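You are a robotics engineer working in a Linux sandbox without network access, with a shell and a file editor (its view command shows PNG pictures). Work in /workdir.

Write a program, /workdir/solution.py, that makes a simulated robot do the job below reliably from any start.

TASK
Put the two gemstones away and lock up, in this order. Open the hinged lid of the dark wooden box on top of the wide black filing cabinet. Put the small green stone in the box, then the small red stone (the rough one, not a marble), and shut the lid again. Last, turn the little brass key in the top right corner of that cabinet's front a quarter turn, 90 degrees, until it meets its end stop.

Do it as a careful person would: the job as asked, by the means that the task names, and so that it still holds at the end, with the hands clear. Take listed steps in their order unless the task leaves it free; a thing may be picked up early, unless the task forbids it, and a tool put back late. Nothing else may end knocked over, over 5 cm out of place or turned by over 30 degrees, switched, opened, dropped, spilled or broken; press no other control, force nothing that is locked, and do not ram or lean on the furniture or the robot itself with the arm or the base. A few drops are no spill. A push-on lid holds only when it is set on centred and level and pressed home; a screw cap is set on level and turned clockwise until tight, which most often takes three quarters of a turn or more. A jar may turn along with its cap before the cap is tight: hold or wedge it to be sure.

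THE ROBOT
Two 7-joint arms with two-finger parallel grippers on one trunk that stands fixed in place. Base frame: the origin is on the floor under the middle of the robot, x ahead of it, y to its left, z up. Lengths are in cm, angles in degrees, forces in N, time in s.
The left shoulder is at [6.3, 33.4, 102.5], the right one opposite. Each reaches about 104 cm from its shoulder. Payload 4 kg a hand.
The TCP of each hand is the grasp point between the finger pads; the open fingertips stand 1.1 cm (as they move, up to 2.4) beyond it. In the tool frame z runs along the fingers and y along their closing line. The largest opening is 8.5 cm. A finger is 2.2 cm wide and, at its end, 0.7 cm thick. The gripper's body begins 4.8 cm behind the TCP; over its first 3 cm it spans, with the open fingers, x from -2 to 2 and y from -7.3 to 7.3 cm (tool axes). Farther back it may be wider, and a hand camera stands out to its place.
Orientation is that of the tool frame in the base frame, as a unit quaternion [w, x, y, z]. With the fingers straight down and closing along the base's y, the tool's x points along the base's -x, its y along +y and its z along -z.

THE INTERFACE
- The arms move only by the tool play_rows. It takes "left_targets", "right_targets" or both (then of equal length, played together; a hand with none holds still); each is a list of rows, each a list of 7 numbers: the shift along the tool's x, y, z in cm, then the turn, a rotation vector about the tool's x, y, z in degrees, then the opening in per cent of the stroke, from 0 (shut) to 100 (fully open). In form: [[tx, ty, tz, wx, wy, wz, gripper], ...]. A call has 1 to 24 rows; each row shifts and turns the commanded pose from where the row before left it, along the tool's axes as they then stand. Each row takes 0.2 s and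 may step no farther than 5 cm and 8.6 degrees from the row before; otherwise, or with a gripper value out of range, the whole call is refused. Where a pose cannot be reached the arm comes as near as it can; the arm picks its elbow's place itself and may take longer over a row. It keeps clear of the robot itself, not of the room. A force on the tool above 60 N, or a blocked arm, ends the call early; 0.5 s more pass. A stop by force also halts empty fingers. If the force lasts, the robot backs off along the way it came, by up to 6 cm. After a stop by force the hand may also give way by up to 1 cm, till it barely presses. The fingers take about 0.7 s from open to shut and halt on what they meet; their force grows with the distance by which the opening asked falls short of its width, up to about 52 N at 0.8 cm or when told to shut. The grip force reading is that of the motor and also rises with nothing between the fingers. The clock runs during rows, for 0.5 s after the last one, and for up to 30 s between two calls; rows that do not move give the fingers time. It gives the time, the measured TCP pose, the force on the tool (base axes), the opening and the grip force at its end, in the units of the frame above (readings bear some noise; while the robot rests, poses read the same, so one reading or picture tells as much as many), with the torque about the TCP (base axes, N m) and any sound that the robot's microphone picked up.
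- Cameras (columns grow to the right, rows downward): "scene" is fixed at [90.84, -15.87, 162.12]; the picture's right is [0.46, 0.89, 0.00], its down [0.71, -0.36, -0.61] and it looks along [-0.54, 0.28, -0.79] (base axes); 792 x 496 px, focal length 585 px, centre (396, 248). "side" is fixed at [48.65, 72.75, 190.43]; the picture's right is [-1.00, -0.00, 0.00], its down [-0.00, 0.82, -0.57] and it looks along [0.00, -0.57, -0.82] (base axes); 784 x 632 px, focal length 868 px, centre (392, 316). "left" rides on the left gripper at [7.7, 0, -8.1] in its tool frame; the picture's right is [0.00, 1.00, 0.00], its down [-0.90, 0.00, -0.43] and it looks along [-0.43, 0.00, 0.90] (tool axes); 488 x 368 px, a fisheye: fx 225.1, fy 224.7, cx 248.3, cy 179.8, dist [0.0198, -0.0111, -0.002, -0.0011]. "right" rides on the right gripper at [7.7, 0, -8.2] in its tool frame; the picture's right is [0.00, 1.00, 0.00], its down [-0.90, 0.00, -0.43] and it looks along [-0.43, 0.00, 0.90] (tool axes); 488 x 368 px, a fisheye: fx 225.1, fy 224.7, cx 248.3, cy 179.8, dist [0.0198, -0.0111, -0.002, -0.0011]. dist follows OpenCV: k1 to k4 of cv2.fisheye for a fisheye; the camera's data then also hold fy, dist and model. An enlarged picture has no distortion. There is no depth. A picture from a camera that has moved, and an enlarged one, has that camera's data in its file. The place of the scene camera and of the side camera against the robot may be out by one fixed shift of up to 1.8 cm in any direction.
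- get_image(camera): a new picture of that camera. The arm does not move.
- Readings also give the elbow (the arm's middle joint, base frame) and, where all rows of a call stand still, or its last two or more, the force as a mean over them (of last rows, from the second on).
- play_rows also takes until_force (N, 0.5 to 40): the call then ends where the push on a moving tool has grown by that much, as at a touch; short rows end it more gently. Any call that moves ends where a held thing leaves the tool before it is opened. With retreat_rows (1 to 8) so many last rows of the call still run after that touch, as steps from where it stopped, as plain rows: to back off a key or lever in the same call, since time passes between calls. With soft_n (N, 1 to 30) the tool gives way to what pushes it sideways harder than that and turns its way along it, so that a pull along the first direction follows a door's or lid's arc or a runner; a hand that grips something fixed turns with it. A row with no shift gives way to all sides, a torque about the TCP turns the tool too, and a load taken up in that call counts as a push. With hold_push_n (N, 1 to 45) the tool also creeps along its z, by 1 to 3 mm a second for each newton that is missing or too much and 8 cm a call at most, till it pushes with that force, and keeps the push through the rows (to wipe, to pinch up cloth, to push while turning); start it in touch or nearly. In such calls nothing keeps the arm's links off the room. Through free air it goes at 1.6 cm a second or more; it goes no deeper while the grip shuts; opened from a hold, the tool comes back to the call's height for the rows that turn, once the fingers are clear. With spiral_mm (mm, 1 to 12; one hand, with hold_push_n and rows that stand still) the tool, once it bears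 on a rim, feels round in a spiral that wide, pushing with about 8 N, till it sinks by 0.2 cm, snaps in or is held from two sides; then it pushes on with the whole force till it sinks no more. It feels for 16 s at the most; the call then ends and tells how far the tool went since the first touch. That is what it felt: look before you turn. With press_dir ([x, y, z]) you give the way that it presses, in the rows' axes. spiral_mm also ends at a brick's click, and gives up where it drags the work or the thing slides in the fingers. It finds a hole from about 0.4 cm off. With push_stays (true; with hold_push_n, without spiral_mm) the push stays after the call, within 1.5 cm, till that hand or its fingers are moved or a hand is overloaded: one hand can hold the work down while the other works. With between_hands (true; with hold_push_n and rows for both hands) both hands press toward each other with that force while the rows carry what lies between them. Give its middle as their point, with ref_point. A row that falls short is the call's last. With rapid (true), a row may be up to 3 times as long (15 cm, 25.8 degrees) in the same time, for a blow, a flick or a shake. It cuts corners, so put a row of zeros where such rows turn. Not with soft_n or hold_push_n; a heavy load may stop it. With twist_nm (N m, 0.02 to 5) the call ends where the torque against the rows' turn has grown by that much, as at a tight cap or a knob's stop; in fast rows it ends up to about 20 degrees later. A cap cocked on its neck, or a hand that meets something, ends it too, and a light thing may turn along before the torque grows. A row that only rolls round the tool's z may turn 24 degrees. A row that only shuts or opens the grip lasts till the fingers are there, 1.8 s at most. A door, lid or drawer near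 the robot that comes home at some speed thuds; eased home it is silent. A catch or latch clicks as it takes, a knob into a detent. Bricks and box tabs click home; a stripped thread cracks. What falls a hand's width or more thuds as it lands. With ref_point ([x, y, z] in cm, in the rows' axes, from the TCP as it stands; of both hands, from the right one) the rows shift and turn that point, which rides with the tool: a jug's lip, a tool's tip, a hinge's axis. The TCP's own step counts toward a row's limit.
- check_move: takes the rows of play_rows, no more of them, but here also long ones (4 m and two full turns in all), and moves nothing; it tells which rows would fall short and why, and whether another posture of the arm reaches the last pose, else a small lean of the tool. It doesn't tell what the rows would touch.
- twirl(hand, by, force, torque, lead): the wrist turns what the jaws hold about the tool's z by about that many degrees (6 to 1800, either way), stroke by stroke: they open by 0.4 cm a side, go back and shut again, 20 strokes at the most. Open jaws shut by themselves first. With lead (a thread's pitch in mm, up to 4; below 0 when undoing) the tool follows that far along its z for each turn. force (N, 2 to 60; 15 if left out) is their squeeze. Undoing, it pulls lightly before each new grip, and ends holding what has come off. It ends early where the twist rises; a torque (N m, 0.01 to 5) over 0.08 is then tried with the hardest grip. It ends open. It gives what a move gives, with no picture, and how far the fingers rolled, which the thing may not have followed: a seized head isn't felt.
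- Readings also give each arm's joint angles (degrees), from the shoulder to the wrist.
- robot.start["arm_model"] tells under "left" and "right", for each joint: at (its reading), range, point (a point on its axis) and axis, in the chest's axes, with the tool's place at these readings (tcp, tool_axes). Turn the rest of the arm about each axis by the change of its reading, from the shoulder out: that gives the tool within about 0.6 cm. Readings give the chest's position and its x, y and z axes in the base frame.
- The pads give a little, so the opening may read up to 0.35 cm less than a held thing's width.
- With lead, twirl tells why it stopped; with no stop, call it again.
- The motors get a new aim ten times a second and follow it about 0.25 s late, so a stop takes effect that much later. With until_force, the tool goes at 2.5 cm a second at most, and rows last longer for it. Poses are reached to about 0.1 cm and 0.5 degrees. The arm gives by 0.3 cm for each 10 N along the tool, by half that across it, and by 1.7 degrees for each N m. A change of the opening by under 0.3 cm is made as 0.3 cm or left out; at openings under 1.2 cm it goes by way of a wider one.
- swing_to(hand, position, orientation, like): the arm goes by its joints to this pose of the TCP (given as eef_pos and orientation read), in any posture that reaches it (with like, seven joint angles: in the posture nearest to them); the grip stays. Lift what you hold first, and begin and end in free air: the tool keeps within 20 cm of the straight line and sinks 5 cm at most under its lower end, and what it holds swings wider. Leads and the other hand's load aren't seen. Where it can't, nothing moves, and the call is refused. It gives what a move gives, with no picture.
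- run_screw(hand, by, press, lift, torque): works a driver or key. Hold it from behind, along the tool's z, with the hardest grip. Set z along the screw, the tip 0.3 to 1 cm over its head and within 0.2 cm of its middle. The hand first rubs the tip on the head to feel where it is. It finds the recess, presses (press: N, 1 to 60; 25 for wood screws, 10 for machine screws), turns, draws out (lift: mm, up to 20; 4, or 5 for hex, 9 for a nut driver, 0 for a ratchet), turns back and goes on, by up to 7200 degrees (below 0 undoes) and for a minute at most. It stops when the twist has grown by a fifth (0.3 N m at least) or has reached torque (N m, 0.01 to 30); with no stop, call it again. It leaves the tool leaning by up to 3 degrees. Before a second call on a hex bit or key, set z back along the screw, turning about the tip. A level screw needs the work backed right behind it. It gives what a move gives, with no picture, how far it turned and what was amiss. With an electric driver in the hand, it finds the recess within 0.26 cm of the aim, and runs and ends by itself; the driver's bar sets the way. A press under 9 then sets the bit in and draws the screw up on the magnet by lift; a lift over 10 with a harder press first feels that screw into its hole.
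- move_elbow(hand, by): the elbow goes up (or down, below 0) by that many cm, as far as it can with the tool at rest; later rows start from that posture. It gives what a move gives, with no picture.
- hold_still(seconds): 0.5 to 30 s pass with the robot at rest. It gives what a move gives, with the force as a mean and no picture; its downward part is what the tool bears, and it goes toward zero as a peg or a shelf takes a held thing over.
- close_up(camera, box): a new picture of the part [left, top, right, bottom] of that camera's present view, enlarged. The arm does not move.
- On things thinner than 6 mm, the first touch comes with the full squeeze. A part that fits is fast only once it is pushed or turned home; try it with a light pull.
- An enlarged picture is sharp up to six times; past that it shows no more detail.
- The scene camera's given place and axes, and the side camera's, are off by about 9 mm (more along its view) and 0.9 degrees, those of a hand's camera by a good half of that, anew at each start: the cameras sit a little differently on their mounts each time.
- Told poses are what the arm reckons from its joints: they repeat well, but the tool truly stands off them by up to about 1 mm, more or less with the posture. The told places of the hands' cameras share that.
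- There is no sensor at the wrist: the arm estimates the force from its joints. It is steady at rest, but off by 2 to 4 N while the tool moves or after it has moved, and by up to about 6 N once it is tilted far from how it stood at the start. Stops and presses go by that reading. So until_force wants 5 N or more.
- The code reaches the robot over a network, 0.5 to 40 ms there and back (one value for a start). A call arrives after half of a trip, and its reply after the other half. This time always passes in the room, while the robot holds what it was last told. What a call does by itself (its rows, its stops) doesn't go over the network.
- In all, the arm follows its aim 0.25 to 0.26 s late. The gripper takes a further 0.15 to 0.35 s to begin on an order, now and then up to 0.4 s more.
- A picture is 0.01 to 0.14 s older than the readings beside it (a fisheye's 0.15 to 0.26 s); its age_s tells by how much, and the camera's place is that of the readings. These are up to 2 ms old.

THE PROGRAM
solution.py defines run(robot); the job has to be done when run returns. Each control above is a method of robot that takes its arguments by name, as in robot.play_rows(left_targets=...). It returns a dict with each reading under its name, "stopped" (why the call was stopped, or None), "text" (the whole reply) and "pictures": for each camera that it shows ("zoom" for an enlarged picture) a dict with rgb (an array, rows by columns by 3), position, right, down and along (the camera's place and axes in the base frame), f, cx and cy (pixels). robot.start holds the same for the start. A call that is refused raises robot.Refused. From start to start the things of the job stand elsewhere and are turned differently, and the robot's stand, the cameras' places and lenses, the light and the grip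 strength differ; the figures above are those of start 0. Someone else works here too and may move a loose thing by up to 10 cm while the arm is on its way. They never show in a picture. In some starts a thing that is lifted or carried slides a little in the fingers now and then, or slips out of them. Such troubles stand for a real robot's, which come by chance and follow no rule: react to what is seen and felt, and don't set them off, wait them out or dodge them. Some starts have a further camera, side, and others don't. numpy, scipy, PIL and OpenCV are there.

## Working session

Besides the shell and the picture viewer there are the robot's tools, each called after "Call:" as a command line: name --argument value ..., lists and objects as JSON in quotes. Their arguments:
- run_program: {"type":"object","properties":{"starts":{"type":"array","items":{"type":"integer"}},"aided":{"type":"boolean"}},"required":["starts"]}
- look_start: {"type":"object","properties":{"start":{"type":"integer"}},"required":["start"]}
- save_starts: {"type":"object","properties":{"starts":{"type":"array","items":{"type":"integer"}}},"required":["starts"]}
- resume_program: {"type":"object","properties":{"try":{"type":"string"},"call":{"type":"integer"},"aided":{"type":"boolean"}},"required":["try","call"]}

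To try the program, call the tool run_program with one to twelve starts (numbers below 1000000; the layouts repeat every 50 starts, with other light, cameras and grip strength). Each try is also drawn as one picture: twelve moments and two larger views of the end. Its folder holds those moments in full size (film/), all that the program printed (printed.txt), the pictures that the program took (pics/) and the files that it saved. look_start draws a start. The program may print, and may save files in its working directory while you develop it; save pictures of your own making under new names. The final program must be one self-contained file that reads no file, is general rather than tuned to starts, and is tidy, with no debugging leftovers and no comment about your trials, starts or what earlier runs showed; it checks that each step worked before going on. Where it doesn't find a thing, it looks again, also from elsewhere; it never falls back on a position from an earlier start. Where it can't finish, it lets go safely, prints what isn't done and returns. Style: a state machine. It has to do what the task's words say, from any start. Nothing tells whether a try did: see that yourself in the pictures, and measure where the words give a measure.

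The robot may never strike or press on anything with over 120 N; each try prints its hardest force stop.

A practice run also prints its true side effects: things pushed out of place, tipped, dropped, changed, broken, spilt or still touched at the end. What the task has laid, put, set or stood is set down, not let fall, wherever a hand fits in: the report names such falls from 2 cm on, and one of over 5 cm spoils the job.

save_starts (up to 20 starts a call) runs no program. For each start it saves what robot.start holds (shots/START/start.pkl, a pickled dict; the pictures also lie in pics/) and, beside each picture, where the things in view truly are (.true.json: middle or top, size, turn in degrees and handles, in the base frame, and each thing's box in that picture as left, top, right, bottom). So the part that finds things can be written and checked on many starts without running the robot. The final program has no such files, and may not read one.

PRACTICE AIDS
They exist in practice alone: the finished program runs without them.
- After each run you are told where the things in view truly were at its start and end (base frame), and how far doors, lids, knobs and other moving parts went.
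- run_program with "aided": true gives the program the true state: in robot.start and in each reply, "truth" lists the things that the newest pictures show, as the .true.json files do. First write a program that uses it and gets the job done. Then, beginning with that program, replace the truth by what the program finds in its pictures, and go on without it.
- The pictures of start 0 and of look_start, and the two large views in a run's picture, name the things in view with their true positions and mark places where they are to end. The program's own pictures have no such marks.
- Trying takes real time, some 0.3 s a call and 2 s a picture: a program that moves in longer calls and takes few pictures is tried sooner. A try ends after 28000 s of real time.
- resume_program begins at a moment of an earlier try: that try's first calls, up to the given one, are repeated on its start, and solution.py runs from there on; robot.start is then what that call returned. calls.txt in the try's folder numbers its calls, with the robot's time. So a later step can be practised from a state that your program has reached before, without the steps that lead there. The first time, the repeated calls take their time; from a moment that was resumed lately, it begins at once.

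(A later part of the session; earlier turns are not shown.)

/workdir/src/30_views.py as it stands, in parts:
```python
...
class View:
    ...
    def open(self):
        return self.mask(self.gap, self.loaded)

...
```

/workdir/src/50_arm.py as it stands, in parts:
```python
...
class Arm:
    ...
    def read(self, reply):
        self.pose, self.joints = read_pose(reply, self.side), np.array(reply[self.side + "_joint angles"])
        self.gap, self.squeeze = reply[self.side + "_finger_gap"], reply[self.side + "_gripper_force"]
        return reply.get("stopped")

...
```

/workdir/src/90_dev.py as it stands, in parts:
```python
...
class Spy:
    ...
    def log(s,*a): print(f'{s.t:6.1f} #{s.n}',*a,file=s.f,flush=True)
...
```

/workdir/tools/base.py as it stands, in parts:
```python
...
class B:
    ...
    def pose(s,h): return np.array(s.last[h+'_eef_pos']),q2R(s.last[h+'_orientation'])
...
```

Call:
run_program --starts '[3,5,18,19,23,25,26,28]' --aided true

```text
start 3: the program ran to its end; ended at 315 s after 188 calls; force stops 0; side effects: none; picture: runs/012_start3/film.png
truly, at the start (base frame, cm): keepsake box lid middle [90.3, -10.8, 82.8], turned to -0.0 degrees (shut 0.0, open 100.0); malachite stone middle [60.5, 0.5, 72.9], turned 66.0 degrees; keepsake box middle [90.3, -10.8, 77.0], turned -124.0 degrees; jasper stone middle [69.5, -3.7, 72.9], turned -73.0 degrees; filing cabinet key middle [53.9, -13.5, 70.1], turned to -0.0 degrees (shut 0.0, open 90.0)
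truly, at the end (base frame, cm): keepsake box lid middle [95.8, -14.5, 89.2], turned to 81.0 degrees (shut 0.0, open 100.0); malachite stone middle [90.1, -9.0, 73.6], turned -90.0 degrees; keepsake box middle [90.3, -10.8, 77.0], turned -124.0 degrees; jasper stone middle [69.5, -3.7, 72.9], turned -73.0 degrees; filing cabinet key middle [53.9, -13.5, 70.1], turned to -0.0 degrees (shut 0.0, open 90.0)
truly, parts that move: keepsake box lid turns from 0 (shut) to 100 (open) degrees: -0 at the start, -0 to 81 on the way, 81 at the end; filing cabinet key turns from 0 (shut) to 90 (open) degrees: -0 at the start, -0 to -0 on the way, -0 at the end; wide filing cabinet upper drawer slides from 0 (shut) to 496 (open) mm: 0 at the start, 0 to 0 on the way, 0 at the end
locate_stone: the green stone is not in sight
locate_stone: the green stone is not in sight
locate_stone: the green stone is not in sight
locate_stone: the green stone is not in sight
locate_stone: the green stone is not in sight
Not done: the green stone is not in the box; the red stone is not in the box; the lid is not shut; the key is not turned

start 5: the program ran to its end; ended at 413 s after 221 calls; force stops 0; side effects: none; picture: runs/012_start5/film.png
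truly, at the start (base frame, cm): keepsake box lid middle [90.7, -10.4, 82.8], turned to -0.0 degrees (shut 0.0, open 100.0); malachite stone middle [65.7, 10.7, 72.9], turned 22.0 degrees; keepsake box middle [90.7, -10.4, 77.0], turned 172.0 degrees; jasper stone middle [58.4, 2.6, 72.9], turned 46.0 degrees; filing cabinet key middle [48.9, -13.5, 70.1], turned to -0.0 degrees (shut 0.0, open 90.0)
truly, at the end (base frame, cm): keepsake box lid middle [90.0, -10.0, 82.8], turned to -0.0 degrees (shut 0.0, open 100.0); malachite stone middle [94.3, -9.3, 73.7], turned 140.0 degrees; keepsake box middle [90.0, -10.1, 77.0], turned -180.0 degrees; jasper stone middle [91.6, -8.0, 73.9], turned 125.0 degrees; filing cabinet key middle [48.9, -13.5, 70.1], turned to 90.0 degrees (shut 0.0, open 90.0)
truly, parts that move: keepsake box lid turns from 0 (shut) to 100 (open) degrees: -0 at the start, -0 to 95.5 on the way, -0 at the end; filing cabinet key turns from 0 (shut) to 90 (open) degrees: -0 at the start, -0 to 90 on the way, 90 at the end; wide filing cabinet upper drawer slides from 0 (shut) to 496 (open) mm: 0 at the start, 0 to 0 on the way, 0 at the end; fan speed dial turns from 0 (shut) to 120 (open) degrees: -0 at the start, -0 to -0 on the way, -0 at the end; fan light switch turns from 0 (shut) to 50 (open) degrees: 50 at the start, 50 to 50 on the way, 50 at the end; downlight switch turns from 0 (shut) to 50 (open) degrees: 50 at the start, 50 to 50 on the way, 50 at the end
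open_lid: the lid did not follow (stopped in row 23 (right hand): the held thing left the tool; the commanded pose is now the measured one)
shut_lid: the lid did not follow (stopped in row 16 (right hand): the held thing left the tool; the commanded pose is now the measured one)
Done.

start 18: the program ran to its end; ended at 349 s after 210 calls; force stops 0; side effects: keepsake box was pushed out of place; picture: runs/012_start18/film.png
truly, at the start (base frame, cm): keepsake box lid middle [87.3, -10.5, 82.8], turned to -0.0 degrees (shut 0.0, open 100.0); malachite stone middle [68.3, -1.8, 72.9], turned -71.0 degrees; keepsake box middle [87.3, -10.5, 77.0], turned -178.0 degrees; jasper stone middle [70.9, 12.8, 72.9], turned -174.0 degrees; filing cabinet key middle [48.9, -13.5, 70.1], turned to -0.0 degrees (shut 0.0, open 90.0)
truly, at the end (base frame, cm): keepsake box lid middle [85.2, -14.0, 82.8], turned to -0.0 degrees (shut 0.0, open 100.0); malachite stone middle [89.3, -15.6, 73.8], turned -21.0 degrees; keepsake box middle [85.2, -14.0, 77.0], turned -148.0 degrees; jasper stone middle [88.0, -12.1, 73.6], turned -106.0 degrees; filing cabinet key middle [48.9, -13.5, 70.1], turned to 90.0 degrees (shut 0.0, open 90.0)
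truly, parts that move: keepsake box lid turns from 0 (shut) to 100 (open) degrees: -0 at the start, -0 to 98.3 on the way, -0 at the end; filing cabinet key turns from 0 (shut) to 90 (open) degrees: -0 at the start, -0 to 90 on the way, 90 at the end; wide filing cabinet upper drawer slides from 0 (shut) to 496 (open) mm: 0 at the start, 0 to 0 on the way, 0 at the end; fan speed dial turns from 0 (shut) to 120 (open) degrees: -0 at the start, -0 to -0 on the way, -0 at the end
open_lid: the lid did not follow (stopped in row 24 (right hand): the held thing left the tool; the commanded pose is now the measured one)
inspect: the box is not where it was
Done.

start 19: the program ran to its end; ended at 313 s after 181 calls; force stops 0; side effects: none; picture: runs/012_start19/film.png
truly, at the start (base frame, cm): keepsake box lid middle [64.1, -11.5, 82.8], turned to -0.0 degrees (shut 0.0, open 100.0); malachite stone middle [61.4, 10.5, 72.9], turned 42.0 degrees; keepsake box middle [64.1, -11.5, 77.0], turned 62.0 degrees; jasper stone middle [91.9, 13.7, 72.9], turned 8.0 degrees; filing cabinet key middle [53.9, -18.5, 70.1], turned to -0.0 degrees (shut 0.0, open 90.0)
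truly, at the end (base frame, cm): keepsake box lid middle [64.0, -11.3, 82.8], turned to -0.0 degrees (shut 0.0, open 100.0); malachite stone middle [66.8, -10.3, 73.8], turned -3.0 degrees; keepsake box middle [63.9, -11.3, 77.0], turned 62.0 degrees; jasper stone middle [65.2, -15.2, 73.7], turned 142.0 degrees; filing cabinet key middle [53.9, -18.5, 70.1], turned to 90.0 degrees (shut 0.0, open 90.0)
truly, parts that move: keepsake box lid turns from 0 (shut) to 100 (open) degrees: -0 at the start, -0 to 97.6 on the way, -0 at the end; filing cabinet key turns from 0 (shut) to 90 (open) degrees: -0 at the start, -0 to 90 on the way, 90 at the end; wide filing cabinet upper drawer slides from 0 (shut) to 496 (open) mm: 0 at the start, 0 to 0 on the way, 0 at the end; narrow filing cabinet top drawer slides from 0 (shut) to 368 (open) mm: 0 at the start, 0 to 0 on the way, 0 at the end
Done.

start 23: the program ran to its end; ended at 280 s after 168 calls; force stops 0; side effects: none; picture: runs/012_start23/film.png
truly, at the start (base frame, cm): keepsake box lid middle [68.4, 0.2, 82.8], turned to -0.0 degrees (shut 0.0, open 100.0); malachite stone middle [61.5, 16.6, 72.9], turned 25.0 degrees; keepsake box middle [68.4, 0.2, 77.0], turned 89.0 degrees; jasper stone middle [57.5, 10.4, 72.9], turned -123.0 degrees; filing cabinet key middle [48.9, -13.5, 70.1], turned to -0.0 degrees (shut 0.0, open 90.0); marble middle [55.9, 24.0, 73.2], turned 0.0 degrees; marble middle [55.9, 26.0, 73.2], turned 0.0 degrees; marble middle [57.7, 25.0, 73.2], turned 0.0 degrees; small dish middle [56.5, 25.0, 72.9], turned 0.0 degrees
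truly, at the end (base frame, cm): keepsake box lid middle [68.1, 0.1, 82.8], turned to -0.0 degrees (shut 0.0, open 100.0); malachite stone middle [69.5, 2.6, 73.8], turned 33.0 degrees; keepsake box middle [68.0, 0.1, 77.0], turned 87.0 degrees; jasper stone middle [68.3, -0.8, 73.6], turned 126.0 degrees; filing cabinet key middle [48.9, -13.5, 70.1], turned to 90.0 degrees (shut 0.0, open 90.0)
truly, parts that move: keepsake box lid turns from 0 (shut) to 100 (open) degrees: -0 at the start, -0 to 97.1 on the way, -0 at the end; filing cabinet key turns from 0 (shut) to 90 (open) degrees: -0 at the start, -0 to 90 on the way, 90 at the end; wide filing cabinet upper drawer slides from 0 (shut) to 496 (open) mm: 0 at the start, 0 to 0 on the way, 0 at the end
Done.

start 25: the program ran to its end; ended at 256 s after 160 calls; force stops 0; side effects: none; picture: runs/012_start25/film.png
truly, at the start (base frame, cm): keepsake box lid middle [83.6, -10.3, 82.8], turned to -0.0 degrees (shut 0.0, open 100.0); malachite stone middle [67.1, 13.6, 72.9], turned 36.0 degrees; keepsake box middle [83.6, -10.3, 77.0], turned -74.0 degrees; jasper stone middle [82.3, 13.6, 72.9], turned -42.0 degrees; filing cabinet key middle [58.9, -13.5, 70.1], turned to -0.0 degrees (shut 0.0, open 90.0)
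truly, at the end (base frame, cm): keepsake box lid middle [83.5, -10.2, 82.8], turned to -0.0 degrees (shut 0.0, open 100.0); malachite stone middle [86.4, -7.1, 73.8], turned 53.0 degrees; keepsake box middle [83.5, -10.2, 77.0], turned -73.0 degrees; jasper stone middle [85.1, -10.8, 73.6], turned -54.0 degrees; filing cabinet key middle [58.9, -13.5, 70.1], turned to 90.0 degrees (shut 0.0, open 90.0)
truly, parts that move: keepsake box lid turns from 0 (shut) to 100 (open) degrees: -0 at the start, -0 to 90.5 on the way, -0 at the end; filing cabinet key turns from 0 (shut) to 90 (open) degrees: -0 at the start, -0 to 90 on the way, 90 at the end; wide filing cabinet upper drawer slides from 0 (shut) to 496 (open) mm: 0 at the start, 0 to 0 on the way, 0 at the end
Done.

start 26: the program ran to its end; ended at 290 s after 170 calls; force stops 0; side effects: none; picture: runs/012_start26/film.png
truly, at the start (base frame, cm): keepsake box lid middle [81.9, -9.5, 82.8], turned to -0.0 degrees (shut 0.0, open 100.0); malachite stone middle [59.8, -1.1, 72.9], turned -12.0 degrees; keepsake box middle [81.9, -9.5, 77.0], turned 91.0 degrees; jasper stone middle [69.9, 14.0, 72.9], turned -49.0 degrees; filing cabinet key middle [53.9, -13.5, 70.1], turned to -0.0 degrees (shut 0.0, open 90.0)
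truly, at the end (base frame, cm): keepsake box lid middle [81.8, -9.4, 82.8], turned to -0.0 degrees (shut 0.0, open 100.0); malachite stone middle [84.6, -5.5, 73.8], turned 28.0 degrees; keepsake box middle [81.8, -9.4, 77.0], turned 90.0 degrees; jasper stone middle [83.1, -8.7, 73.7], turned -51.0 degrees; filing cabinet key middle [53.9, -13.5, 70.1], turned to 90.0 degrees (shut 0.0, open 90.0)
truly, parts that move: keepsake box lid turns from 0 (shut) to 100 (open) degrees: -0 at the start, -0 to 97.8 on the way, -0 at the end; filing cabinet key turns from 0 (shut) to 90 (open) degrees: -0 at the start, -0 to 90 on the way, 90 at the end; wide filing cabinet upper drawer slides from 0 (shut) to 496 (open) mm: 0 at the start, 0 to 0 on the way, 0 at the end
Done.

start 28: the program ran to its end; ended at 310 s after 180 calls; force stops 0; side effects: none; picture: runs/012_start28/film.png
truly, at the start (base frame, cm): keepsake box lid middle [82.6, -16.8, 82.8], turned to -0.0 degrees (shut 0.0, open 100.0); malachite stone middle [61.8, -3.2, 72.9], turned 30.0 degrees; keepsake box middle [82.6, -16.8, 77.0], turned 172.0 degrees; jasper stone middle [88.8, 15.0, 72.9], turned -102.0 degrees; filing cabinet key middle [53.9, -18.5, 70.1], turned to -0.0 degrees (shut 0.0, open 90.0); marble middle [60.9, 19.0, 73.2], turned 0.0 degrees; marble middle [60.9, 21.0, 73.2], turned 0.0 degrees; marble middle [62.7, 20.0, 73.2], turned 0.0 degrees; small dish middle [61.5, 20.0, 72.9], turned 0.0 degrees
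truly, at the end (base frame, cm): keepsake box lid middle [82.4, -17.6, 82.8], turned to -0.0 degrees (shut 0.0, open 100.0); malachite stone middle [85.9, -17.6, 73.7], turned 9.0 degrees; keepsake box middle [82.4, -17.6, 77.0], turned 174.0 degrees; jasper stone middle [82.8, -15.7, 73.8], turned -161.0 degrees; filing cabinet key middle [53.9, -18.5, 70.1], turned to 90.0 degrees (shut 0.0, open 90.0)
truly, parts that move: keepsake box lid turns from 0 (shut) to 100 (open) degrees: -0 at the start, -0 to 97 on the way, -0 at the end; filing cabinet key turns from 0 (shut) to 90 (open) degrees: -0 at the start, -0 to 90 on the way, 90 at the end; wide filing cabinet upper drawer slides from 0 (shut) to 496 (open) mm: 0 at the start, 0 to 0 on the way, 0 at the end; narrow filing cabinet top drawer slides from 0 (shut) to 368 (open) mm: 0 at the start, 0 to 0 on the way, 0 at the end
Done.
```

```bash
cd /workdir; cat > tools/lg.sh <<'EOF'
#!/bin/bash
# lg.sh RUN from to : compact log
grep -v -E "plan_look|plan_transit|find_goblet|find_dish|\.swing|calibrate|find_cabinet" /workdir/runs/$1/log.txt | sed -e 's/  */ /g' -e 's/\[ /[/g' -e 's/; the commanded pose.*heard/ heard/' -e 's/; the commanded pose is now the measured one//' | cut -c1-210 | sed -n "$2,$3p"
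EOF
chmod +x tools/lg.sh; tools/lg.sh 012_start3 8 52; echo; tools/lg.sh 012_start18 8 50
```

```text
 38.6 #25 find_stone [5] [61.02 0.67 72.92] green true [60.5, 0.5, 72.9] 66.0 0.0s 
 38.6 #25 find_stone [6] [70.01 -3.6 72.92] red true [69.5, -3.7, 72.9] -73.0 0.0s 
 38.6 #25 INSPECT
 44.5 #29 track_box [7] Box true[90.3 -10.8 146. 0. ] err[0.2 -0. 0.3 0. ] tab[-0.19 -0.06 0. ] 0.4s score [1.02]
 44.5 #29 OPEN_LID
 44.5 #29 plan_lid r Plan c6.6 gap1.7 (Fork(roll=-90.0, yaw=68), 82) q[27. 69. 22. 105. 14. -89. 69.] 0.8s 
 44.5 #29 plan_lid l Plan c9.0 gap4.2 (Pinch(roll=180.0, lean=0, pitches=((40.0), (141.0)), pivot=(14.87, 0.0, 0.31), bite=(0.8, 0.22)), 82) q[29. 51. 11. 63. -29. 30. 29.] 0.8s 
 58.7 #33 .rows r 1 g20 F [-1.7, -2.0, 2.6] T [-0.07, 0.04, 0.15] gap 1.63 0.0 
 59.7 #36 track_box [8] Box true[90.3 -10.8 146. 0. ] err[0.2 0.1 0.3 0. ] tab[-0.09 -0.2 0. ] 1.5s score [0.81 0.95]
 62.4 #37 .rows r 3 g20 F [-1.2, -2.7, 5.1] T [-0.3, 0.23, 0.17] gap 1.63 0.2 
 63.4 #40 track_box [9] Box true[90.3 -10.8 146. 0. ] err[0.2 0.2 0.3 0. ] tab[-0.06 -0.19 0. ] 2.8s score [0.71 0.85]
 68.5 #42 .rows r 9 g20 F [-0.7, -1.9, 5.3] T [-0.32, 0.26, 0.08] gap 1.63 0.0 
 69.8 #43 .rows r 1 g15 F [-0.2, -2.0, 4.5] T [-0.34, 0.2, 0.17] gap 1.25 0.1 
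 75.1 #44 .rows r 24 g15 F [-4.3, 0.8, 2.0] T [-0.17, -0.3, -0.54] gap 1.29 0.1 
 76.0 #45 .rows r 1 g20 F [-3.6, 0.4, 1.8] T [-0.14, -0.34, -0.53] gap 1.67 0.1 
 76.9 #46 .rows r 2 g20 F [-1.6, -0.6, 2.7] T [-0.26, -0.1, -0.02] gap 1.67 0.0 
 76.9 #46 INSPECT
 85.6 #49 .rows r 1 g100 F [1.6, -1.5, 2.7] T [0.42, 0.67, 0.02] gap 8.51 0.0 
 86.6 #52 track_box [10] Box true[90.3 -10.8 146. 81. ] err[0.2 -0.2 0.4 -0.1] tab[-0.04 -0.03 0.24] 1.9s score [0.97]
 86.6 #52 find_stowed [11] None green true [60.5, 0.5, 72.9] 66.0 0.0s 
 86.6 #52 find_stowed [12] None red true [69.5, -3.7, 72.9] -73.0 0.0s 
 86.6 #52 OPEN_LID
 86.6 #52 plan_lid r None 0.1s 
 86.6 #52 plan_lid l None 0.1s 
 86.6 #52 LOCATE_STONE
 91.9 #55 measure_stone [13] ([60.45 0.36 72.92], 78.00) green true [60.5, 0.5, 72.9] 66.0 0.0s 
 91.9 #55 find_stone [14] [60.52 0.42 72.92] green true [60.5, 0.5, 72.9] 66.0 0.0s 
 91.9 #55 PICK_STONE
 91.9 #55 plan_pick r Plan c0.5 gap5.0 ((258.0), (0)) q[39. 56. 19. 57. -16. 69. -124.] green 0.4s 
 91.9 #55 plan_stow r Plan c7.8 gap2.8 2.183875568044384 q[9. 59. -18. 51. 29. 34. -21.] green 3.8s 
 91.9 #55 plan_pick l Plan c0.8 gap5.0 ((258.0), (0)) q[27. 56. -10. 57. 9. 68. 66.] green 0.4s 
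 91.9 #55 plan_stow l Plan c14.9 gap2.8 3.9368532644857757 q[33. 61. 16. 50. -32. 24. 15.] green 3.7s 
 105.2 #57 .rows r 1 g59 F [-0.3, 1.3, -2.8] T [0.0, 0.17, 0.1] gap 5.05 0.1 
 106.2 #59 find_stone [15] [60.27 0.42 72.92] green true [60.5, 0.5, 72.9] 66.0 0.0s 
 107.5 #60 .rows r 3 g59 F [1.4, 2.0, 0.6] T [-0.32, 0.14, 0.01] gap 5.05 0.1 
 109.4 #61 .rows r 7 g59 F [-1.4, 2.0, -0.8] T [-0.31, -0.23, 0.06] gap 5.05 0.1 
 110.4 #63 find_stone [16] [60.52 0.42 72.92] green true [60.5, 0.5, 72.9] 66.0 0.0s 
 112.0 #64 .rows r 1 g0 F [-1.5, 2.0, -0.7] T [-0.3, -0.23, 0.08] gap 2.55 52.5 
 113.9 #65 .rows r 7 g0 F [-0.9, 0.5, -1.2] T [0.02, -0.11, 0.11] gap 2.55 52.8 
 113.9 #65 STOW_STONE
 113.9 #65 plan_stow r Plan c9.8 gap2.5 3.422779571490065 q[26. 62. 27. 40. -16. 47. -2.] green 3.8s 
 113.9 #65 plan_stow l Plan c14.6 gap2.5 3.9852725420155797 q[22. 58. -13. 62. 43. 18. -31.] green 4.2s 
 113.9 #66 REFUSED swing_to it found no way there; nothing moved
 131.0 #71 track_box [17] Box true[90.3 -10.8 146. 81. ] err[0.2 -0.1 0.4 -0.5] tab[-0.03 -0.06 0.05] 2.1s score [0.84 0.91]
 134.4 #72 .rows r 4 g0 F [0.1, -1.3, 2.7] T [0.3, 0.24, 0.18] gap 2.55 53.2 

 39.4 #25 find_stone [5] [68.5 -1.83 72.92] green true [68.3, -1.8, 72.9] -71.0 0.0s 
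 39.4 #25 find_stone [6] [71.01 12.42 72.92] red true [70.9, 12.8, 72.9] -174.0 0.0s 
 39.4 #25 INSPECT
 46.5 #30 track_box [7] Box true[87.3 -10.5 91.9 0. ] err[0.1 0. -0.7 0. ] tab[0.05 -0.15 0. ] 0.5s score [1.1]
 46.5 #30 OPEN_LID
 46.5 #30 plan_lid r Plan c5.8 gap4.2 (Pinch(roll=0.0, lean=-26, pitches=((-12.0), (12.0)), pivot=(14.87, 0.0, 0.51), bite=(0.4, 0.55)), 97) q[19. 61. -5. 32. 2. 58. 68.] 1.1s 
 46.5 #30 plan_lid l None 0.6s 
 52.5 #32 .rows r 1 g49 F [1.5, -0.4, -1.4] T [0.01, 0.17, 0.08] gap 4.12 0.1 
 53.5 #35 track_box [8] Box true[87.3 -10.5 91.9 0. ] err[0. 0. -0.4 0. ] tab[0.04 -0.09 0. ] 1.9s score [1.01 1.03]
 56.8 #36 .rows r 3 g49 F [1.6, -0.5, -0.9] T [0.03, 0.17, 0.15] gap 4.12 0.0 
 57.8 #39 track_box [9] Box true[87.3 -10.5 91.9 0. ] err[0. 0. -0.4 0. ] tab[0.05 -0.09 0. ] 2.9s score [0.91 0.97]
 63.0 #41 .rows r 9 g49 F [1.5, 0.7, -0.3] T [-0.19, 0.34, 0.14] gap 4.12 0.0 
 64.4 #42 .rows r 1 g32 F [1.1, -0.5, -1.6] T [0.06, 0.15, 0.22] gap 2.92 16.7 
 70.5 #43 .rows r 24 g32 F [4.0, 0.6, -1.2] T [0.02, -0.01, 0.47] gap 2.88 3.1 stopped in row 24 (right hand): the held thing left the tool; the commanded pose is now th
 70.5 #43 TROUBLE the lid did not follow (stopped in row 24 (right hand): the held thing left the tool)
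 70.5 #43 RECOVER
 72.6 #45 .rows r 1 g46 F [2.8, -0.1, -0.3] T [0.01, -0.02, 0.52] gap 3.84 0.0 
 73.5 #46 .rows r 2 g46 F [2.1, 0.5, -0.3] T [0.21, 0.05, 0.31] gap 3.84 0.0 
 73.5 #46 INSPECT
 79.1 #49 .rows r 1 g100 F [2.0, 0.2, -0.4] T [0.08, 0.26, 0.21] gap 8.53 0.0 
 80.2 #52 track_box [10] None 1.5s score [0.29]
 80.2 #52 TROUBLE the box is not where it was
 80.2 #52 RECOVER
 82.8 #53 SURVEY
 90.4 #59 find_box [13] Box true[85.2 -14. 122. 0. ] err[0. -0. -0. 0.] tab[-0.03 -0.02 0. ] 7.1s score [0.81]
 90.4 #59 find_stone [14] [68.25 -1.83 72.92] green true [68.3, -1.8, 72.9] -71.0 0.0s 
 90.4 #59 find_stone [15] [70.76 12.42 72.92] red true [70.9, 12.8, 72.9] -174.0 0.0s 
 90.4 #59 INSPECT
 101.2 #63 track_box [16] Box true[85.2 -14. 122. 0. ] err[0.1 0.1 -0. 0. ] tab[0.03 -0.1 0. ] 1.3s score [1.05]
 101.2 #63 OPEN_LID
 101.2 #63 plan_lid r Plan c3.7 gap1.7 (Fork(roll=-90.0, yaw=68), 97) q[64. 78. 44. 107. -34. -62. 56.] 0.4s 
 113.6 #67 .rows r 1 g20 F [3.5, -0.5, -1.4] T [-0.11, -0.23, 0.43] gap 1.68 0.1 
 114.6 #70 track_box [17] Box true[85.2 -14. 122. 0. ] err[0.1 0. -0.1 0. ] tab[-0.02 -0.08 0. ] 1.0s score [0.94 1.04]
 117.0 #71 .rows r 3 g20 F [2.4, -0.5, -1.8] T [0.09, -0.24, 0.04] gap 1.68 0.1 
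 118.0 #74 track_box [18] Box true[85.2 -14. 122. 0. ] err[0.1 -0. -0.1 0. ] tab[-0.05 -0.07 0. ] 2.4s score [0.83 0.91]
 122.8 #76 .rows r 9 g20 F [2.6, -0.1, -0.4] T [-0.16, -0.03, 0.08] gap 1.68 0.0 
 124.1 #77 .rows r 1 g15 F [2.6, 1.0, -1.7] T [-0.12, -0.21, -0.14] gap 1.28 0.1 
 129.5 #78 .rows r 24 g15 F [2.7, -0.4, 0.1] T [0.06, 0.23, 0.47] gap 1.28 0.0 
 130.5 #79 .rows r 1 g20 F [3.0, -0.3, -0.1] T [0.06, 0.24, 0.48] gap 1.68 0.1 
 131.6 #80 .rows r 2 g20 F [3.1, 0.0, -1.5] T [-0.04, 0.06, 0.4] gap 1.68 0.1 
 131.6 #80 INSPECT
 141.0 #84 .rows r 1 g100 F [1.9, 0.1, -0.5] T [0.0, 0.09, -0.14] gap 8.53 0.0 
 142.0 #87 track_box [19] Box true[85.2 -14. 122. 95.9] err[-0. 0. -0.1 0.3] tab[-0.01 0.02 0.05] 1.8s score [0.95]
```

```bash
cd /workdir; tools/lg.sh 012_start5 11 46; tools/lg.sh 012_start5 1 400 | grep -A24 SHUT_LID | head -60; ls runs/012_start18/film runs/012_start18/pics | head -40
```

```text
 46.9 #29 track_box [7] Box true[90.7 -10.4 81.7 0. ] err[-0.1 0.3 0. 0. ] tab[0.25 0.17 0. ] 0.6s score [1.14]
 46.9 #29 OPEN_LID
 46.9 #29 plan_lid r Plan c9.9 gap4.2 (Pinch(roll=0.0, lean=-26, pitches=((-29.0), (12.0)), pivot=(14.87, 0.0, 0.51), bite=(0.22, 0.22)), 97) q[15. 62. 4. 36. -23. 48. 71.] 1.4s 
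 46.9 #29 plan_lid l None 0.6s 
 57.1 #31 .rows r 1 g49 F [0.0, -3.2, -0.3] T [0.37, -0.04, 0.29] gap 4.12 0.0 
 58.1 #34 track_box [8] Box true[90.7 -10.4 81.7 0. ] err[-0.1 0.3 -0.2 0. ] tab[0.23 0.13 0. ] 2.0s score [1.02 1. ]
 61.3 #35 .rows r 3 g49 F [1.7, -2.2, 1.1] T [0.33, 0.16, 0.23] gap 4.12 0.0 
 62.3 #38 track_box [9] Box true[90.7 -10.4 81.7 0. ] err[-0.1 0.2 -0.3 0. ] tab[0.18 0.1 0. ] 2.9s score [1.02 1.03]
 67.9 #40 .rows r 9 g49 F [1.7, -2.8, 0.2] T [0.44, 0.27, 0.43] gap 4.12 0.0 
 69.6 #41 .rows r 1 g32 F [0.5, -3.1, 0.7] T [0.41, 0.28, 0.43] gap 2.96 18.7 
 74.7 #42 .rows r 24 g32 F [0.2, -2.8, 1.9] T [-0.09, 0.38, 0.58] gap 2.8 0.3 stopped in row 23 (right hand): the held thing left the tool; the commanded pose is now th
 74.7 #42 TROUBLE the lid did not follow (stopped in row 23 (right hand): the held thing left the tool)
 74.7 #42 RECOVER
 76.9 #44 .rows r 1 g45 F [1.1, -3.0, 2.1] T [-0.09, 0.39, 0.61] gap 3.8 0.0 
 78.6 #45 .rows r 2 g45 F [0.2, -3.9, 3.6] T [-0.18, 0.47, 0.55] gap 3.8 0.1 
 78.6 #45 INSPECT
 85.6 #47 .rows r 1 g100 F [1.6, -2.6, 1.7] T [0.37, 0.27, 0.24] gap 8.52 0.2 
 86.7 #50 track_box [10] Box true[90. -10. 88.9 55.2] err[-0.1 0.2 0.3 0.3] tab[0.11 0.1 -0.09] 1.6s score [1.02]
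 86.7 #50 find_stowed [11] None green true [65.7, 10.7, 72.9] 22.0 0.0s 
 86.7 #50 find_stowed [12] None red true [58.4, 2.6, 72.9] 46.0 0.0s 
 86.7 #50 OPEN_LID
 86.7 #50 plan_lid r Plan c2.2 gap1.7 (Fork(roll=90.0, yaw=76), 97) q[40. 52. 11. 75. 107. 40. 83.] 0.3s 
 99.1 #54 .rows r 1 g20 F [-0.8, -3.4, 1.4] T [0.42, 0.11, 0.67] gap 1.68 0.0 
 100.2 #57 track_box [13] Box true[90. -10. 88.9 55.2] err[-0.1 0.2 0.1 0.3] tab[0.1 0.09 -0.08] 1.7s score [0.92 0.94]
 103.1 #58 .rows r 3 g20 F [1.4, -4.3, 2.3] T [0.32, 0.35, 0.71] gap 1.68 0.0 
 104.1 #61 track_box [14] Box true[90. -10. 88.9 55.2] err[-0.1 0.1 0.3 0.1] tab[0.08 0.07 -0.08] 2.9s score [0.98 0.96]
 110.2 #63 .rows r 9 g20 F [1.4, -2.7, 2.2] T [0.37, 0.41, 0.53] gap 1.68 0.0 
 111.4 #64 .rows r 1 g15 F [2.2, -3.0, 2.8] T [0.44, 0.52, 0.62] gap 1.28 0.0 
 116.8 #65 .rows r 24 g15 F [-0.5, -1.0, 2.6] T [0.17, 0.5, 0.31] gap 1.28 0.2 
 117.9 #66 .rows r 1 g20 F [0.1, -1.6, 2.8] T [0.22, 0.51, 0.33] gap 1.68 0.0 
 119.6 #67 .rows r 2 g20 F [0.3, -4.5, 1.0] T [0.42, 0.24, 0.82] gap 1.68 0.0 
 119.6 #67 INSPECT
 131.5 #71 .rows r 1 g100 F [2.8, -2.1, 2.7] T [0.25, 0.51, 0.33] gap 8.52 0.1 
 132.6 #74 track_box [15] Box true[90. -10. 88.9 95.5] err[-0.2 0.2 0.5 1.3] tab[-0.03 0.09 0.12] 1.7s score [0.94]
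 132.6 #74 find_stowed [16] None green true [65.7, 10.7, 72.9] 22.0 0.0s 
 132.6 #74 find_stowed [17] None red true [58.4, 2.6, 72.9] 46.0 0.0s 
 244.9 #130 SHUT_LID
 244.9 #130 plan_lid r Plan c8.0 gap1.7 (Fork(roll=90.0, yaw=76), 60) q[4. 40. -18. 93. 147. 35. 29.] 0.6s 
 244.9 #130 plan_lid l None 0.3s 
 259.6 #134 .rows r 1 g20 F [0.2, -3.4, 1.9] T [0.34, 0.17, 0.7] gap 1.68 0.1 
 260.6 #137 track_box [34] Box true[90. -10. 88.9 95.5] err[-0.2 0.2 0.4 0.6] tab[-0.02 0.14 -0.04] 2.1s score [0.9 0.96]
 263.9 #138 .rows r 3 g20 F [1.0, -2.5, 0.9] T [0.18, 0.2, 0.59] gap 1.68 0.0 
 265.0 #141 track_box [35] Box true[90. -10. 88.9 95.5] err[-0.2 0.2 0.3 0.6] tab[-0.03 0.12 -0.07] 3.2s score [0.91 0.97]
 270.4 #143 .rows r 8 g20 F [1.0, -4.3, 2.3] T [0.28, 0.24, 0.87] gap 1.68 0.2 
 271.7 #144 .rows r 1 g15 F [1.0, -4.3, 2.1] T [0.29, 0.21, 0.87] gap 1.28 0.1 
 277.0 #145 .rows r 24 g15 F [0.9, -2.3, 3.4] T [0.35, 0.37, 0.55] gap 1.28 0.0 
 277.9 #146 .rows r 1 g20 F [1.3, -2.2, 1.6] T [0.38, 0.27, 0.56] gap 1.68 0.0 
 278.9 #147 .rows r 2 g20 F [0.5, -2.5, 0.8] T [0.41, -0.02, 0.52] gap 1.68 0.1 
 278.9 #147 INSPECT
 288.0 #150 .rows r 1 g100 F [-0.4, -2.2, 0.6] T [0.4, -0.02, 0.36] gap 8.52 0.0 
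 289.0 #153 track_box [36] Box true[90. -10. 88.9 61. ] err[-0.1 0.3 0.5 0.4] tab[0.13 0.11 -0.14] 1.9s score [0.88]
 289.0 #153 find_stowed [37] [94.31 -9.17 73.67] green true [94.4, -9.3, 73.7] 138.0 0.0s 
 289.0 #153 find_stowed [38] [91.73 -7.74 73.67] red true [92.0, -8.0, 74.1] 128.0 0.0s 
 289.0 #153 SHUT_LID
 289.0 #153 plan_lid r Plan c9.0 gap4.2 (Pinch(roll=180.0, lean=-26, pitches=((-29.0), (-29.0)), pivot=(14.87, 0.0, 0.51), bite=(0.22, 0.22)), 0) q[-17. 72. -15. 49. -85. 71. -59.] 0.3s 
 289.0 #153 plan_lid l None 0.1s 
 301.8 #157 .rows r 1 g49 F [-0.3, -2.3, 1.3] T [-0.14, 0.22, 0.23] gap 4.2 0.1 
 302.8 #160 track_box [39] Box true[90. -10. 88.9 61. ] err[-0.1 0.3 0.5 0.3] tab[0.13 0.07 -0.16] 1.9s score [1.03 0.93]
 306.0 #161 .rows r 3 g49 F [-1.4, -2.1, 1.0] T [-0.13, 0.27, -0.04] gap 4.2 0.1 
 307.0 #164 track_box [40] Box true[90. -10. 88.9 61. ] err[0. 0.4 0.4 0.3] tab[0.17 -0. -0.24] 3.1s score [1.03 0.96]
 312.4 #166 .rows r 8 g49 F [-1.3, -1.2, 3.8] T [-0.42, 0.41, 0.03] gap 4.2 0.1 
 313.7 #167 .rows r 1 g32 F [-1.8, -1.1, 3.2] T [-0.42, 0.3, -0.02] gap 2.96 18.5 
 317.6 #168 .rows r 24 g32 F [0.9, -3.4, 0.8] T [0.33, 0.05, 0.32] gap 2.6 0.1 stopped in row 16 (right hand): the held thing left the tool heard: thud
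 317.6 #168 TROUBLE the lid did not follow (stopped in row 16 (right hand): the held thing left the tool)
 317.6 #168 RECOVER
 319.6 #170 .rows r 1 g45 F [1.2, -3.3, 0.7] T [0.34, 0.08, 0.34] gap 3.8 0.0 
 320.6 #171 .rows r 2 g45 F [-0.6, -4.4, 2.0] T [0.2, 0.2, 0.33] gap 3.8 0.1 
 320.6 #171 INSPECT
 329.4 #175 .rows r 1 g100 F [1.1, -3.0, 0.4] T [0.45, 0.16, 0.44] gap 8.52 0.0 
 330.5 #178 track_box [41] Box true[90. -10.1 90. 0. ] err[-0.1 0.3 0.4 0. ] tab[0.32 0.17 0. ] 1.9s score [1.01]
 330.5 #178 TURN_KEY
 358.8 #192 find_key [42] Key[48.52 -13.48 70.09] 0.5 err[0.02 0.02 -0.01] now -0.0 0.7s score [0.67 0.86]
 358.8 #192 plan_key r Plan c3.6 gap2.5 ((85), (0.0), (0)) q[49. 43. 34. 109. -39. 34. 10.] 0.2s 
 368.5 #196 .rows r 1 g29 F [1.2, -2.5, -1.5] T [0.53, 0.06, -0.01] gap 2.44 0.0 
 369.6 #198 track_key [43] Key[48.54 -13.47 70.09] 0.2 err[0.04 0.03 -0.01] now -0.0 0.5s score [0.75]
 371.2 #199 .rows r 2 g29 F [0.7, -2.6, -0.2] T [0.36, 0.14, 0.1] gap 2.44 0.0 
 373.1 #200 .rows r 7 g29 F [0.3, -0.6, -0.4] T [0.18, 0.13, 0.21] gap 2.44 0.1 
 374.5 #201 .rows r 1 g0 F [0.4, -2.9, -0.6] T [0.05, 0.22, 0.36] gap 0.24 45.4 
runs/012_start18/film:
00_0s.png
01_24s.png
02_50s.png
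03_70s.png
04_89s.png
05_112s.png
06_146s.png
07_176s.png
08_211s.png
09_249s.png
10_312s.png
11_349s.png

runs/012_start18/pics:
000_left.json
000_left.png
000_right.json
000_right.png
000_scene.json
000_scene.png
000_side.json
000_side.png
006_zoom.json
006_zoom.png
010_zoom.json
010_zoom.png
011_right.json
011_right.png
017_zoom.json
017_zoom.png
021_zoom.json
021_zoom.png
022_left.json
022_left.png
027_right.json
027_right.png
030_right.json
030_right.png
035_right.json
```

View /workdir/runs/012_start18/film.png

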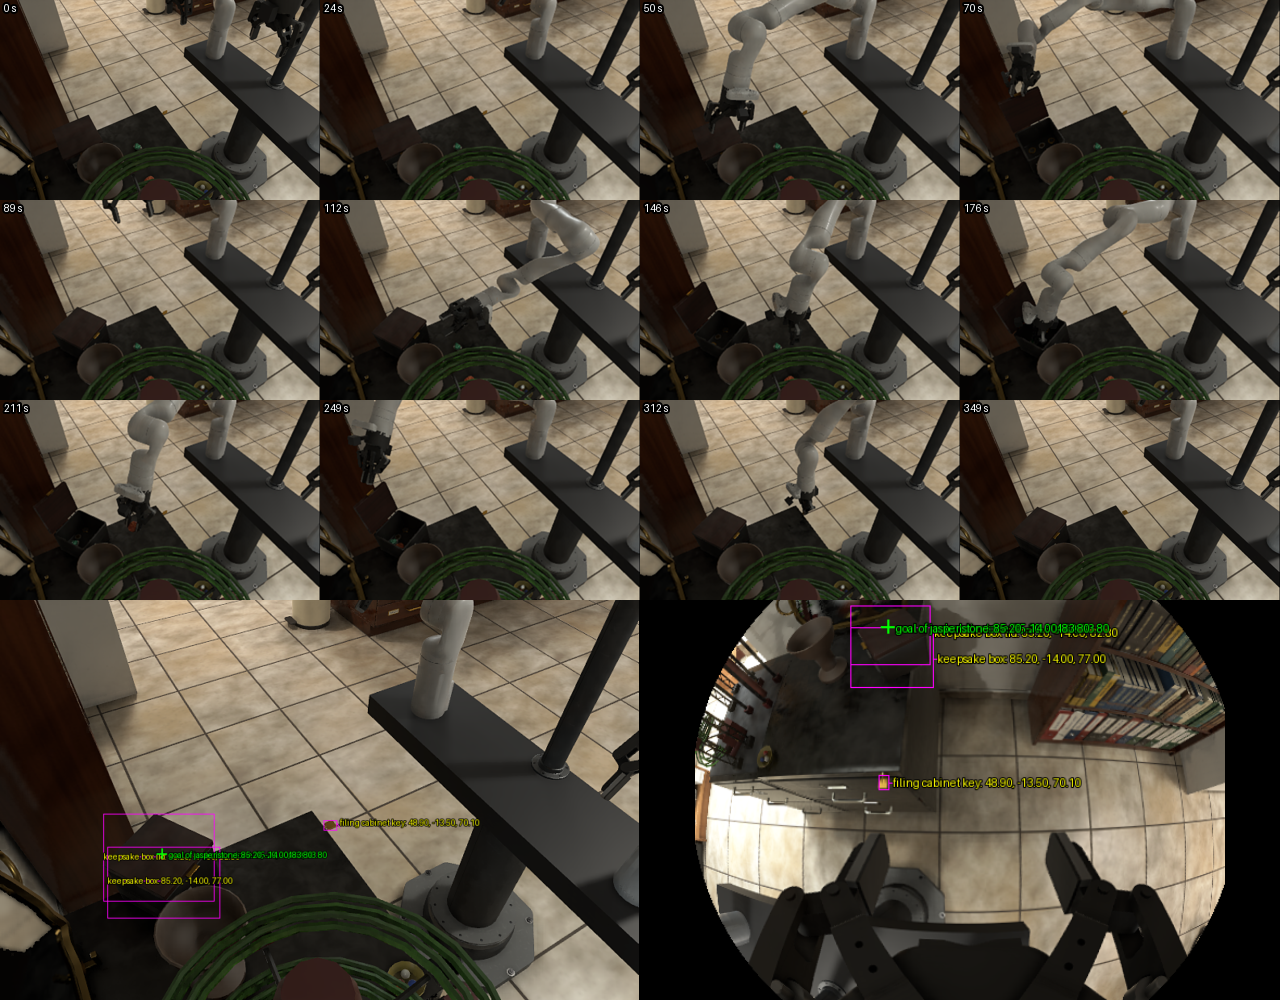

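```bash
cd /workdir; python3 -c "
import cv2,numpy as np
ims=[cv2.imread('runs/012_start18/film/'+n) for n in ('02_50s.png','03_70s.png','04_89s.png')]
print(ims[0].shape); h,w=ims[0].shape[:2]
ims=[cv2.resize((255*(i[int(.0*h):int(.95*h),:int(.45*w)]/255.)**.55).astype(np.uint8),None,fx=1.4,fy=1.4,interpolation=cv2.INTER_CUBIC) for i in ims]
cv2.imwrite('view/a.jpg',np.hstack(ims))"
```

```text
(400, 640, 3)
```

View /workdir/view/a.jpg

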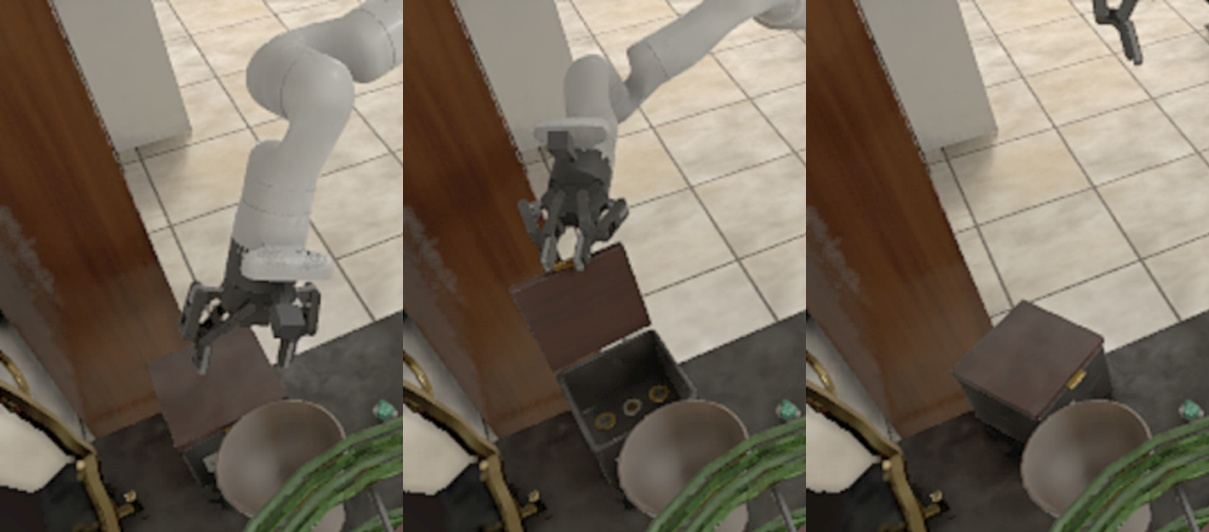

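```bash
cd /workdir; cat > tools/lids.py <<'EOF'
import sys,re,glob
for d in sys.argv[1:]:
    L=open(f'/workdir/runs/{d}/log.txt').read().split('\n'); out=[]
    for i,l in enumerate(L):
        if re.search(r'(OPEN|SHUT)_LID',l):
            plans=[]; res=None; before=None; tr=''
            for m in L[i+1:]:
                if 'plan_lid' in m and 'Plan' in m: plans.append((float(re.search(r'c([\d.]+)',m.split('Plan')[1]).group(1))+(' l ' in m),m))
                if 'TROUBLE' in m: tr+=' TROUBLE'
                if 'thud' in m: tr+=' thud'
                if re.search('LOCATE|TURN_KEY|_LID',m): break
                if 'INSPECT' in m: res=0
                if '_box' in m and 'true' in m:
                    t=[float(x) for x in re.search(r'true\[([^\]]*)',m).group(1).split()]
                    if res is None: before=t; tab=re.search(r'tab\[([^\]]*)',m).group(1).split()
                    else: res=t; break
            if plans and res and before:
                c,m=min(plans); h=re.search(r'\((Pinch|Fork).*\) q',m).group(0)
                h=re.sub(r'roll=|pitches=|pivot=\([^)]*\), |[()]|\.0\b|,| q','',h)
                print(d[9:],m.split()[3],f'c{c:.1f}',h,'|',before[3],'->',res[3],'moved',[round(a-b,1) for a,b in zip(res[:3],before)],'tab',*tab,tr)
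EOF
python3 tools/lids.py $(ls runs | grep -E '^01[12]_'); grep -h -A3 STOW_STONE runs/012_start{3,5,18,25,26,28}/log.txt | grep plan_stow | cut -c1-75
```

```text
10 r c3.2 Pinch0 lean=0 56 133 bite=0.8 0.3 97 | 0.0 -> 96.8 moved [0.0, 0.0, 0.8] tab -0.01 -0.06 0. 
10 r c3.0 Pinch0 lean=0 133 72 bite=0.8 0.3 0 | 96.9 -> 0.0 moved [0.0, 0.2, -0.8] tab -0. -0.07 0.01  thud
11 r c2.0 Fork90 yaw=-15 97 | 0.0 -> 96.4 moved [0.0, 0.0, 0.0] tab -0.15 0.09 0. 
11 r c2.0 Fork90 yaw=-30 0 | 96.4 -> 0.0 moved [0.0, 0.1, 0.0] tab 0.04 0.15 0.27  thud
12 r c0.9 Pinch0 lean=-10 -12 12 bite=0.55 0.8 97 | 0.0 -> 97.8 moved [0.1, 0.0, -0.3] tab 0.12 -0.06 0. 
12 r c1.5 Pinch180 lean=-10 12 -12 bite=0.55 0.8 0 | 97.8 -> 0.0 moved [0.2, -0.2, 0.0] tab 0.02 -0.16 0.02  thud
13 r c2.8 Pinch0 lean=0 88 133 bite=0.8 0.3 97 | 0.0 -> 96.0 moved [0.3, 0.4, -0.4] tab -0.26 -0.08 0. 
13 r c2.4 Fork-90 yaw=-68 0 | 96.0 -> 0.0 moved [0.0, 0.0, 0.0] tab 0.02 -0.07 0.17  thud
15 r c1.0 Pinch0 lean=0 88 114 bite=0.8 0.55 97 | 0.0 -> 97.6 moved [0.0, 0.1, 0.0] tab 0.06 0.07 0. 
15 r c1.5 Pinch0 lean=0 124 88 bite=0.8 0.3 0 | 97.6 -> 0.0 moved [0.0, 0.0, 0.0] tab 0.01 0.04 0.01  thud
2 r c0.4 Pinch0 lean=0 0 12 bite=0.55 0.8 97 | 0.0 -> 97.6 moved [-0.1, -0.1, -0.5] tab -0.13 -0.03 0. 
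2 r c0.8 Pinch180 lean=0 12 12 bite=0.55 0.8 0 | 97.6 -> 0.0 moved [-0.1, -0.3, -0.3] tab 0.05 -0. 0.08  thud
6 r c1.4 Pinch180 lean=10 -12 12 bite=0.55 0.8 97 | 0.0 -> 97.1 moved [-0.1, 0.0, 0.0] tab 0.04 0.05 0. 
9 r c1.4 Pinch0 lean=0 -12 72 bite=0.4 0.4 97 | 0.0 -> 97.5 moved [-0.1, -0.1, -0.5] tab -0. -0.04 0. 
9 r c1.7 Pinch0 lean=0 88 -12 bite=0.4 0.4 0 | 97.5 -> 0.0 moved [0.0, 0.1, 0.9] tab 0.02 -0.07 0.06 
18 r c5.8 Pinch0 lean=-26 -12 12 bite=0.4 0.55 97 | 0.0 -> 0.0 moved [-2.1, -3.5, 30.1] tab 0.05 -0.09 0.  TROUBLE TROUBLE
18 r c3.7 Fork-90 yaw=68 97 | 0.0 -> 95.9 moved [0.0, 0.0, 0.0] tab -0.05 -0.07 0. 
18 r c2.8 Fork-90 yaw=45 0 | 95.9 -> 0.0 moved [0.0, 0.0, 0.0] tab -0. -0.09 0.06  thud
19 r c1.0 Pinch0 lean=0 0 40 bite=0.4 0.55 97 | 0.0 -> 97.6 moved [0.0, 0.2, -0.4] tab -0.04 0.02 0. 
19 r c1.0 Pinch180 lean=0 12 0 bite=0.55 0.8 0 | 97.6 -> 0.0 moved [-0.2, 0.0, 0.0] tab 0.01 -0. -0.16  thud
23 r c4.8 Pinch180 lean=10 -22 40 bite=0.22 0.55 97 | 0.0 -> 97.1 moved [-0.2, -0.2, -2.1] tab -0.04 -0.03 0. 
23 r c4.1 Pinch180 lean=10 40 -22 bite=0.22 0.55 0 | 97.1 -> 0.0 moved [-0.2, 0.1, 0.3] tab 0.01 0.1 -0.07  thud
25 r c4.2 Pinch180 lean=0 24 124 bite=0.55 0.3 90 | 0.0 -> 90.5 moved [0.0, 0.1, 0.8] tab -0.09 0.05 0. 
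25 r c3.3 Pinch180 lean=0 133 24 bite=0.55 0.3 0 | 90.5 -> 0.0 moved [-0.1, 0.0, 0.0] tab -0. 0.06 0.2  thud
26 r c4.8 Pinch180 lean=10 -29 24 bite=0.22 0.8 97 | 0.0 -> 97.8 moved [0.1, 0.0, -0.8] tab 0.04 0.13 0. 
26 r c5.2 Pinch0 lean=10 24 -29 bite=0.22 0.8 0 | 97.8 -> 0.0 moved [-0.2, 0.1, 0.0] tab 0. 0.17 0.06  thud
28 r c1.8 Pinch0 lean=-19 -12 12 bite=0.55 0.8 97 | 0.0 -> 97.0 moved [-0.1, -0.3, 1.3] tab 0.02 0.19 0. 
28 r c2.0 Pinch0 lean=-19 12 0 bite=0.55 0.8 0 | 97.0 -> 0.0 moved [-0.1, -0.4, 1.1] tab 0.04 0.06 -0.  thud
3 r c6.6 Fork-90 yaw=68 82 | 0.0 -> 81.0 moved [0.0, 0.0, 0.0] tab -0.06 -0.19 0. 
5 r c9.9 Pinch0 lean=-26 -29 12 bite=0.22 0.22 97 | 0.0 -> 55.2 moved [-0.7, 0.4, 7.2] tab 0.18 0.1 0.  TROUBLE
5 r c2.2 Fork90 yaw=76 97 | 55.2 -> 95.5 moved [0.0, 0.0, 0.0] tab 0.08 0.07 -0.08 
5 r c8.0 Fork90 yaw=76 60 | 95.5 -> 61.0 moved [0.0, 0.0, 0.0] tab -0.03 0.12 -0.07 
5 r c9.0 Pinch180 lean=-26 -29 -29 bite=0.22 0.22 0 | 61.0 -> 0.0 moved [0.0, -0.1, 1.1] tab 0.17 -0. -0.24  thud TROUBLE
 113.9 #65   plan_stow r  Plan c9.8 gap2.5 3.422779571490065 q[ 26.  62.  2
 113.9 #65   plan_stow l  Plan c14.6 gap2.5 3.9852725420155797 q[ 22.  58. 
 152.2 #87   plan_stow r  Plan c3.7 gap2.6 0.5414689422570813 q[ 17.  69.  
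 210.6 #115   plan_stow r  Plan c7.9 gap3.1 0.6970838003623658 q[ 14.  69. 
 161.5 #100   plan_stow r  Plan c1.2 gap2.6 0.08270237360818414 q[ 14.  60.
 206.0 #130   plan_stow r  Plan c4.7 gap3.1 0.8740782394204245 q[ -0.  63. 
  94.8 #63   plan_stow r  Plan c2.3 gap2.6 0.45740191503407135 q[  7.  61. 
 138.7 #91   plan_stow r  Plan c2.6 gap4.0 0.1913098968061056 q[17. 63.  1.
 110.5 #67   plan_stow r  Plan c3.1 gap2.6 0.14735536197277976 q[  9.  68. 
 160.6 #97   plan_stow r  Plan c5.5 gap3.9 0.4612254852640588 q[14. 69. -3.
 106.4 #68   plan_stow r  Plan c0.9 gap2.6 0.11641912061794248 q[ 8. 65. -5
 162.2 #98   plan_stow r  Plan c3.2 gap3.5 0.06637287941977141 q[  5.  70. 
```

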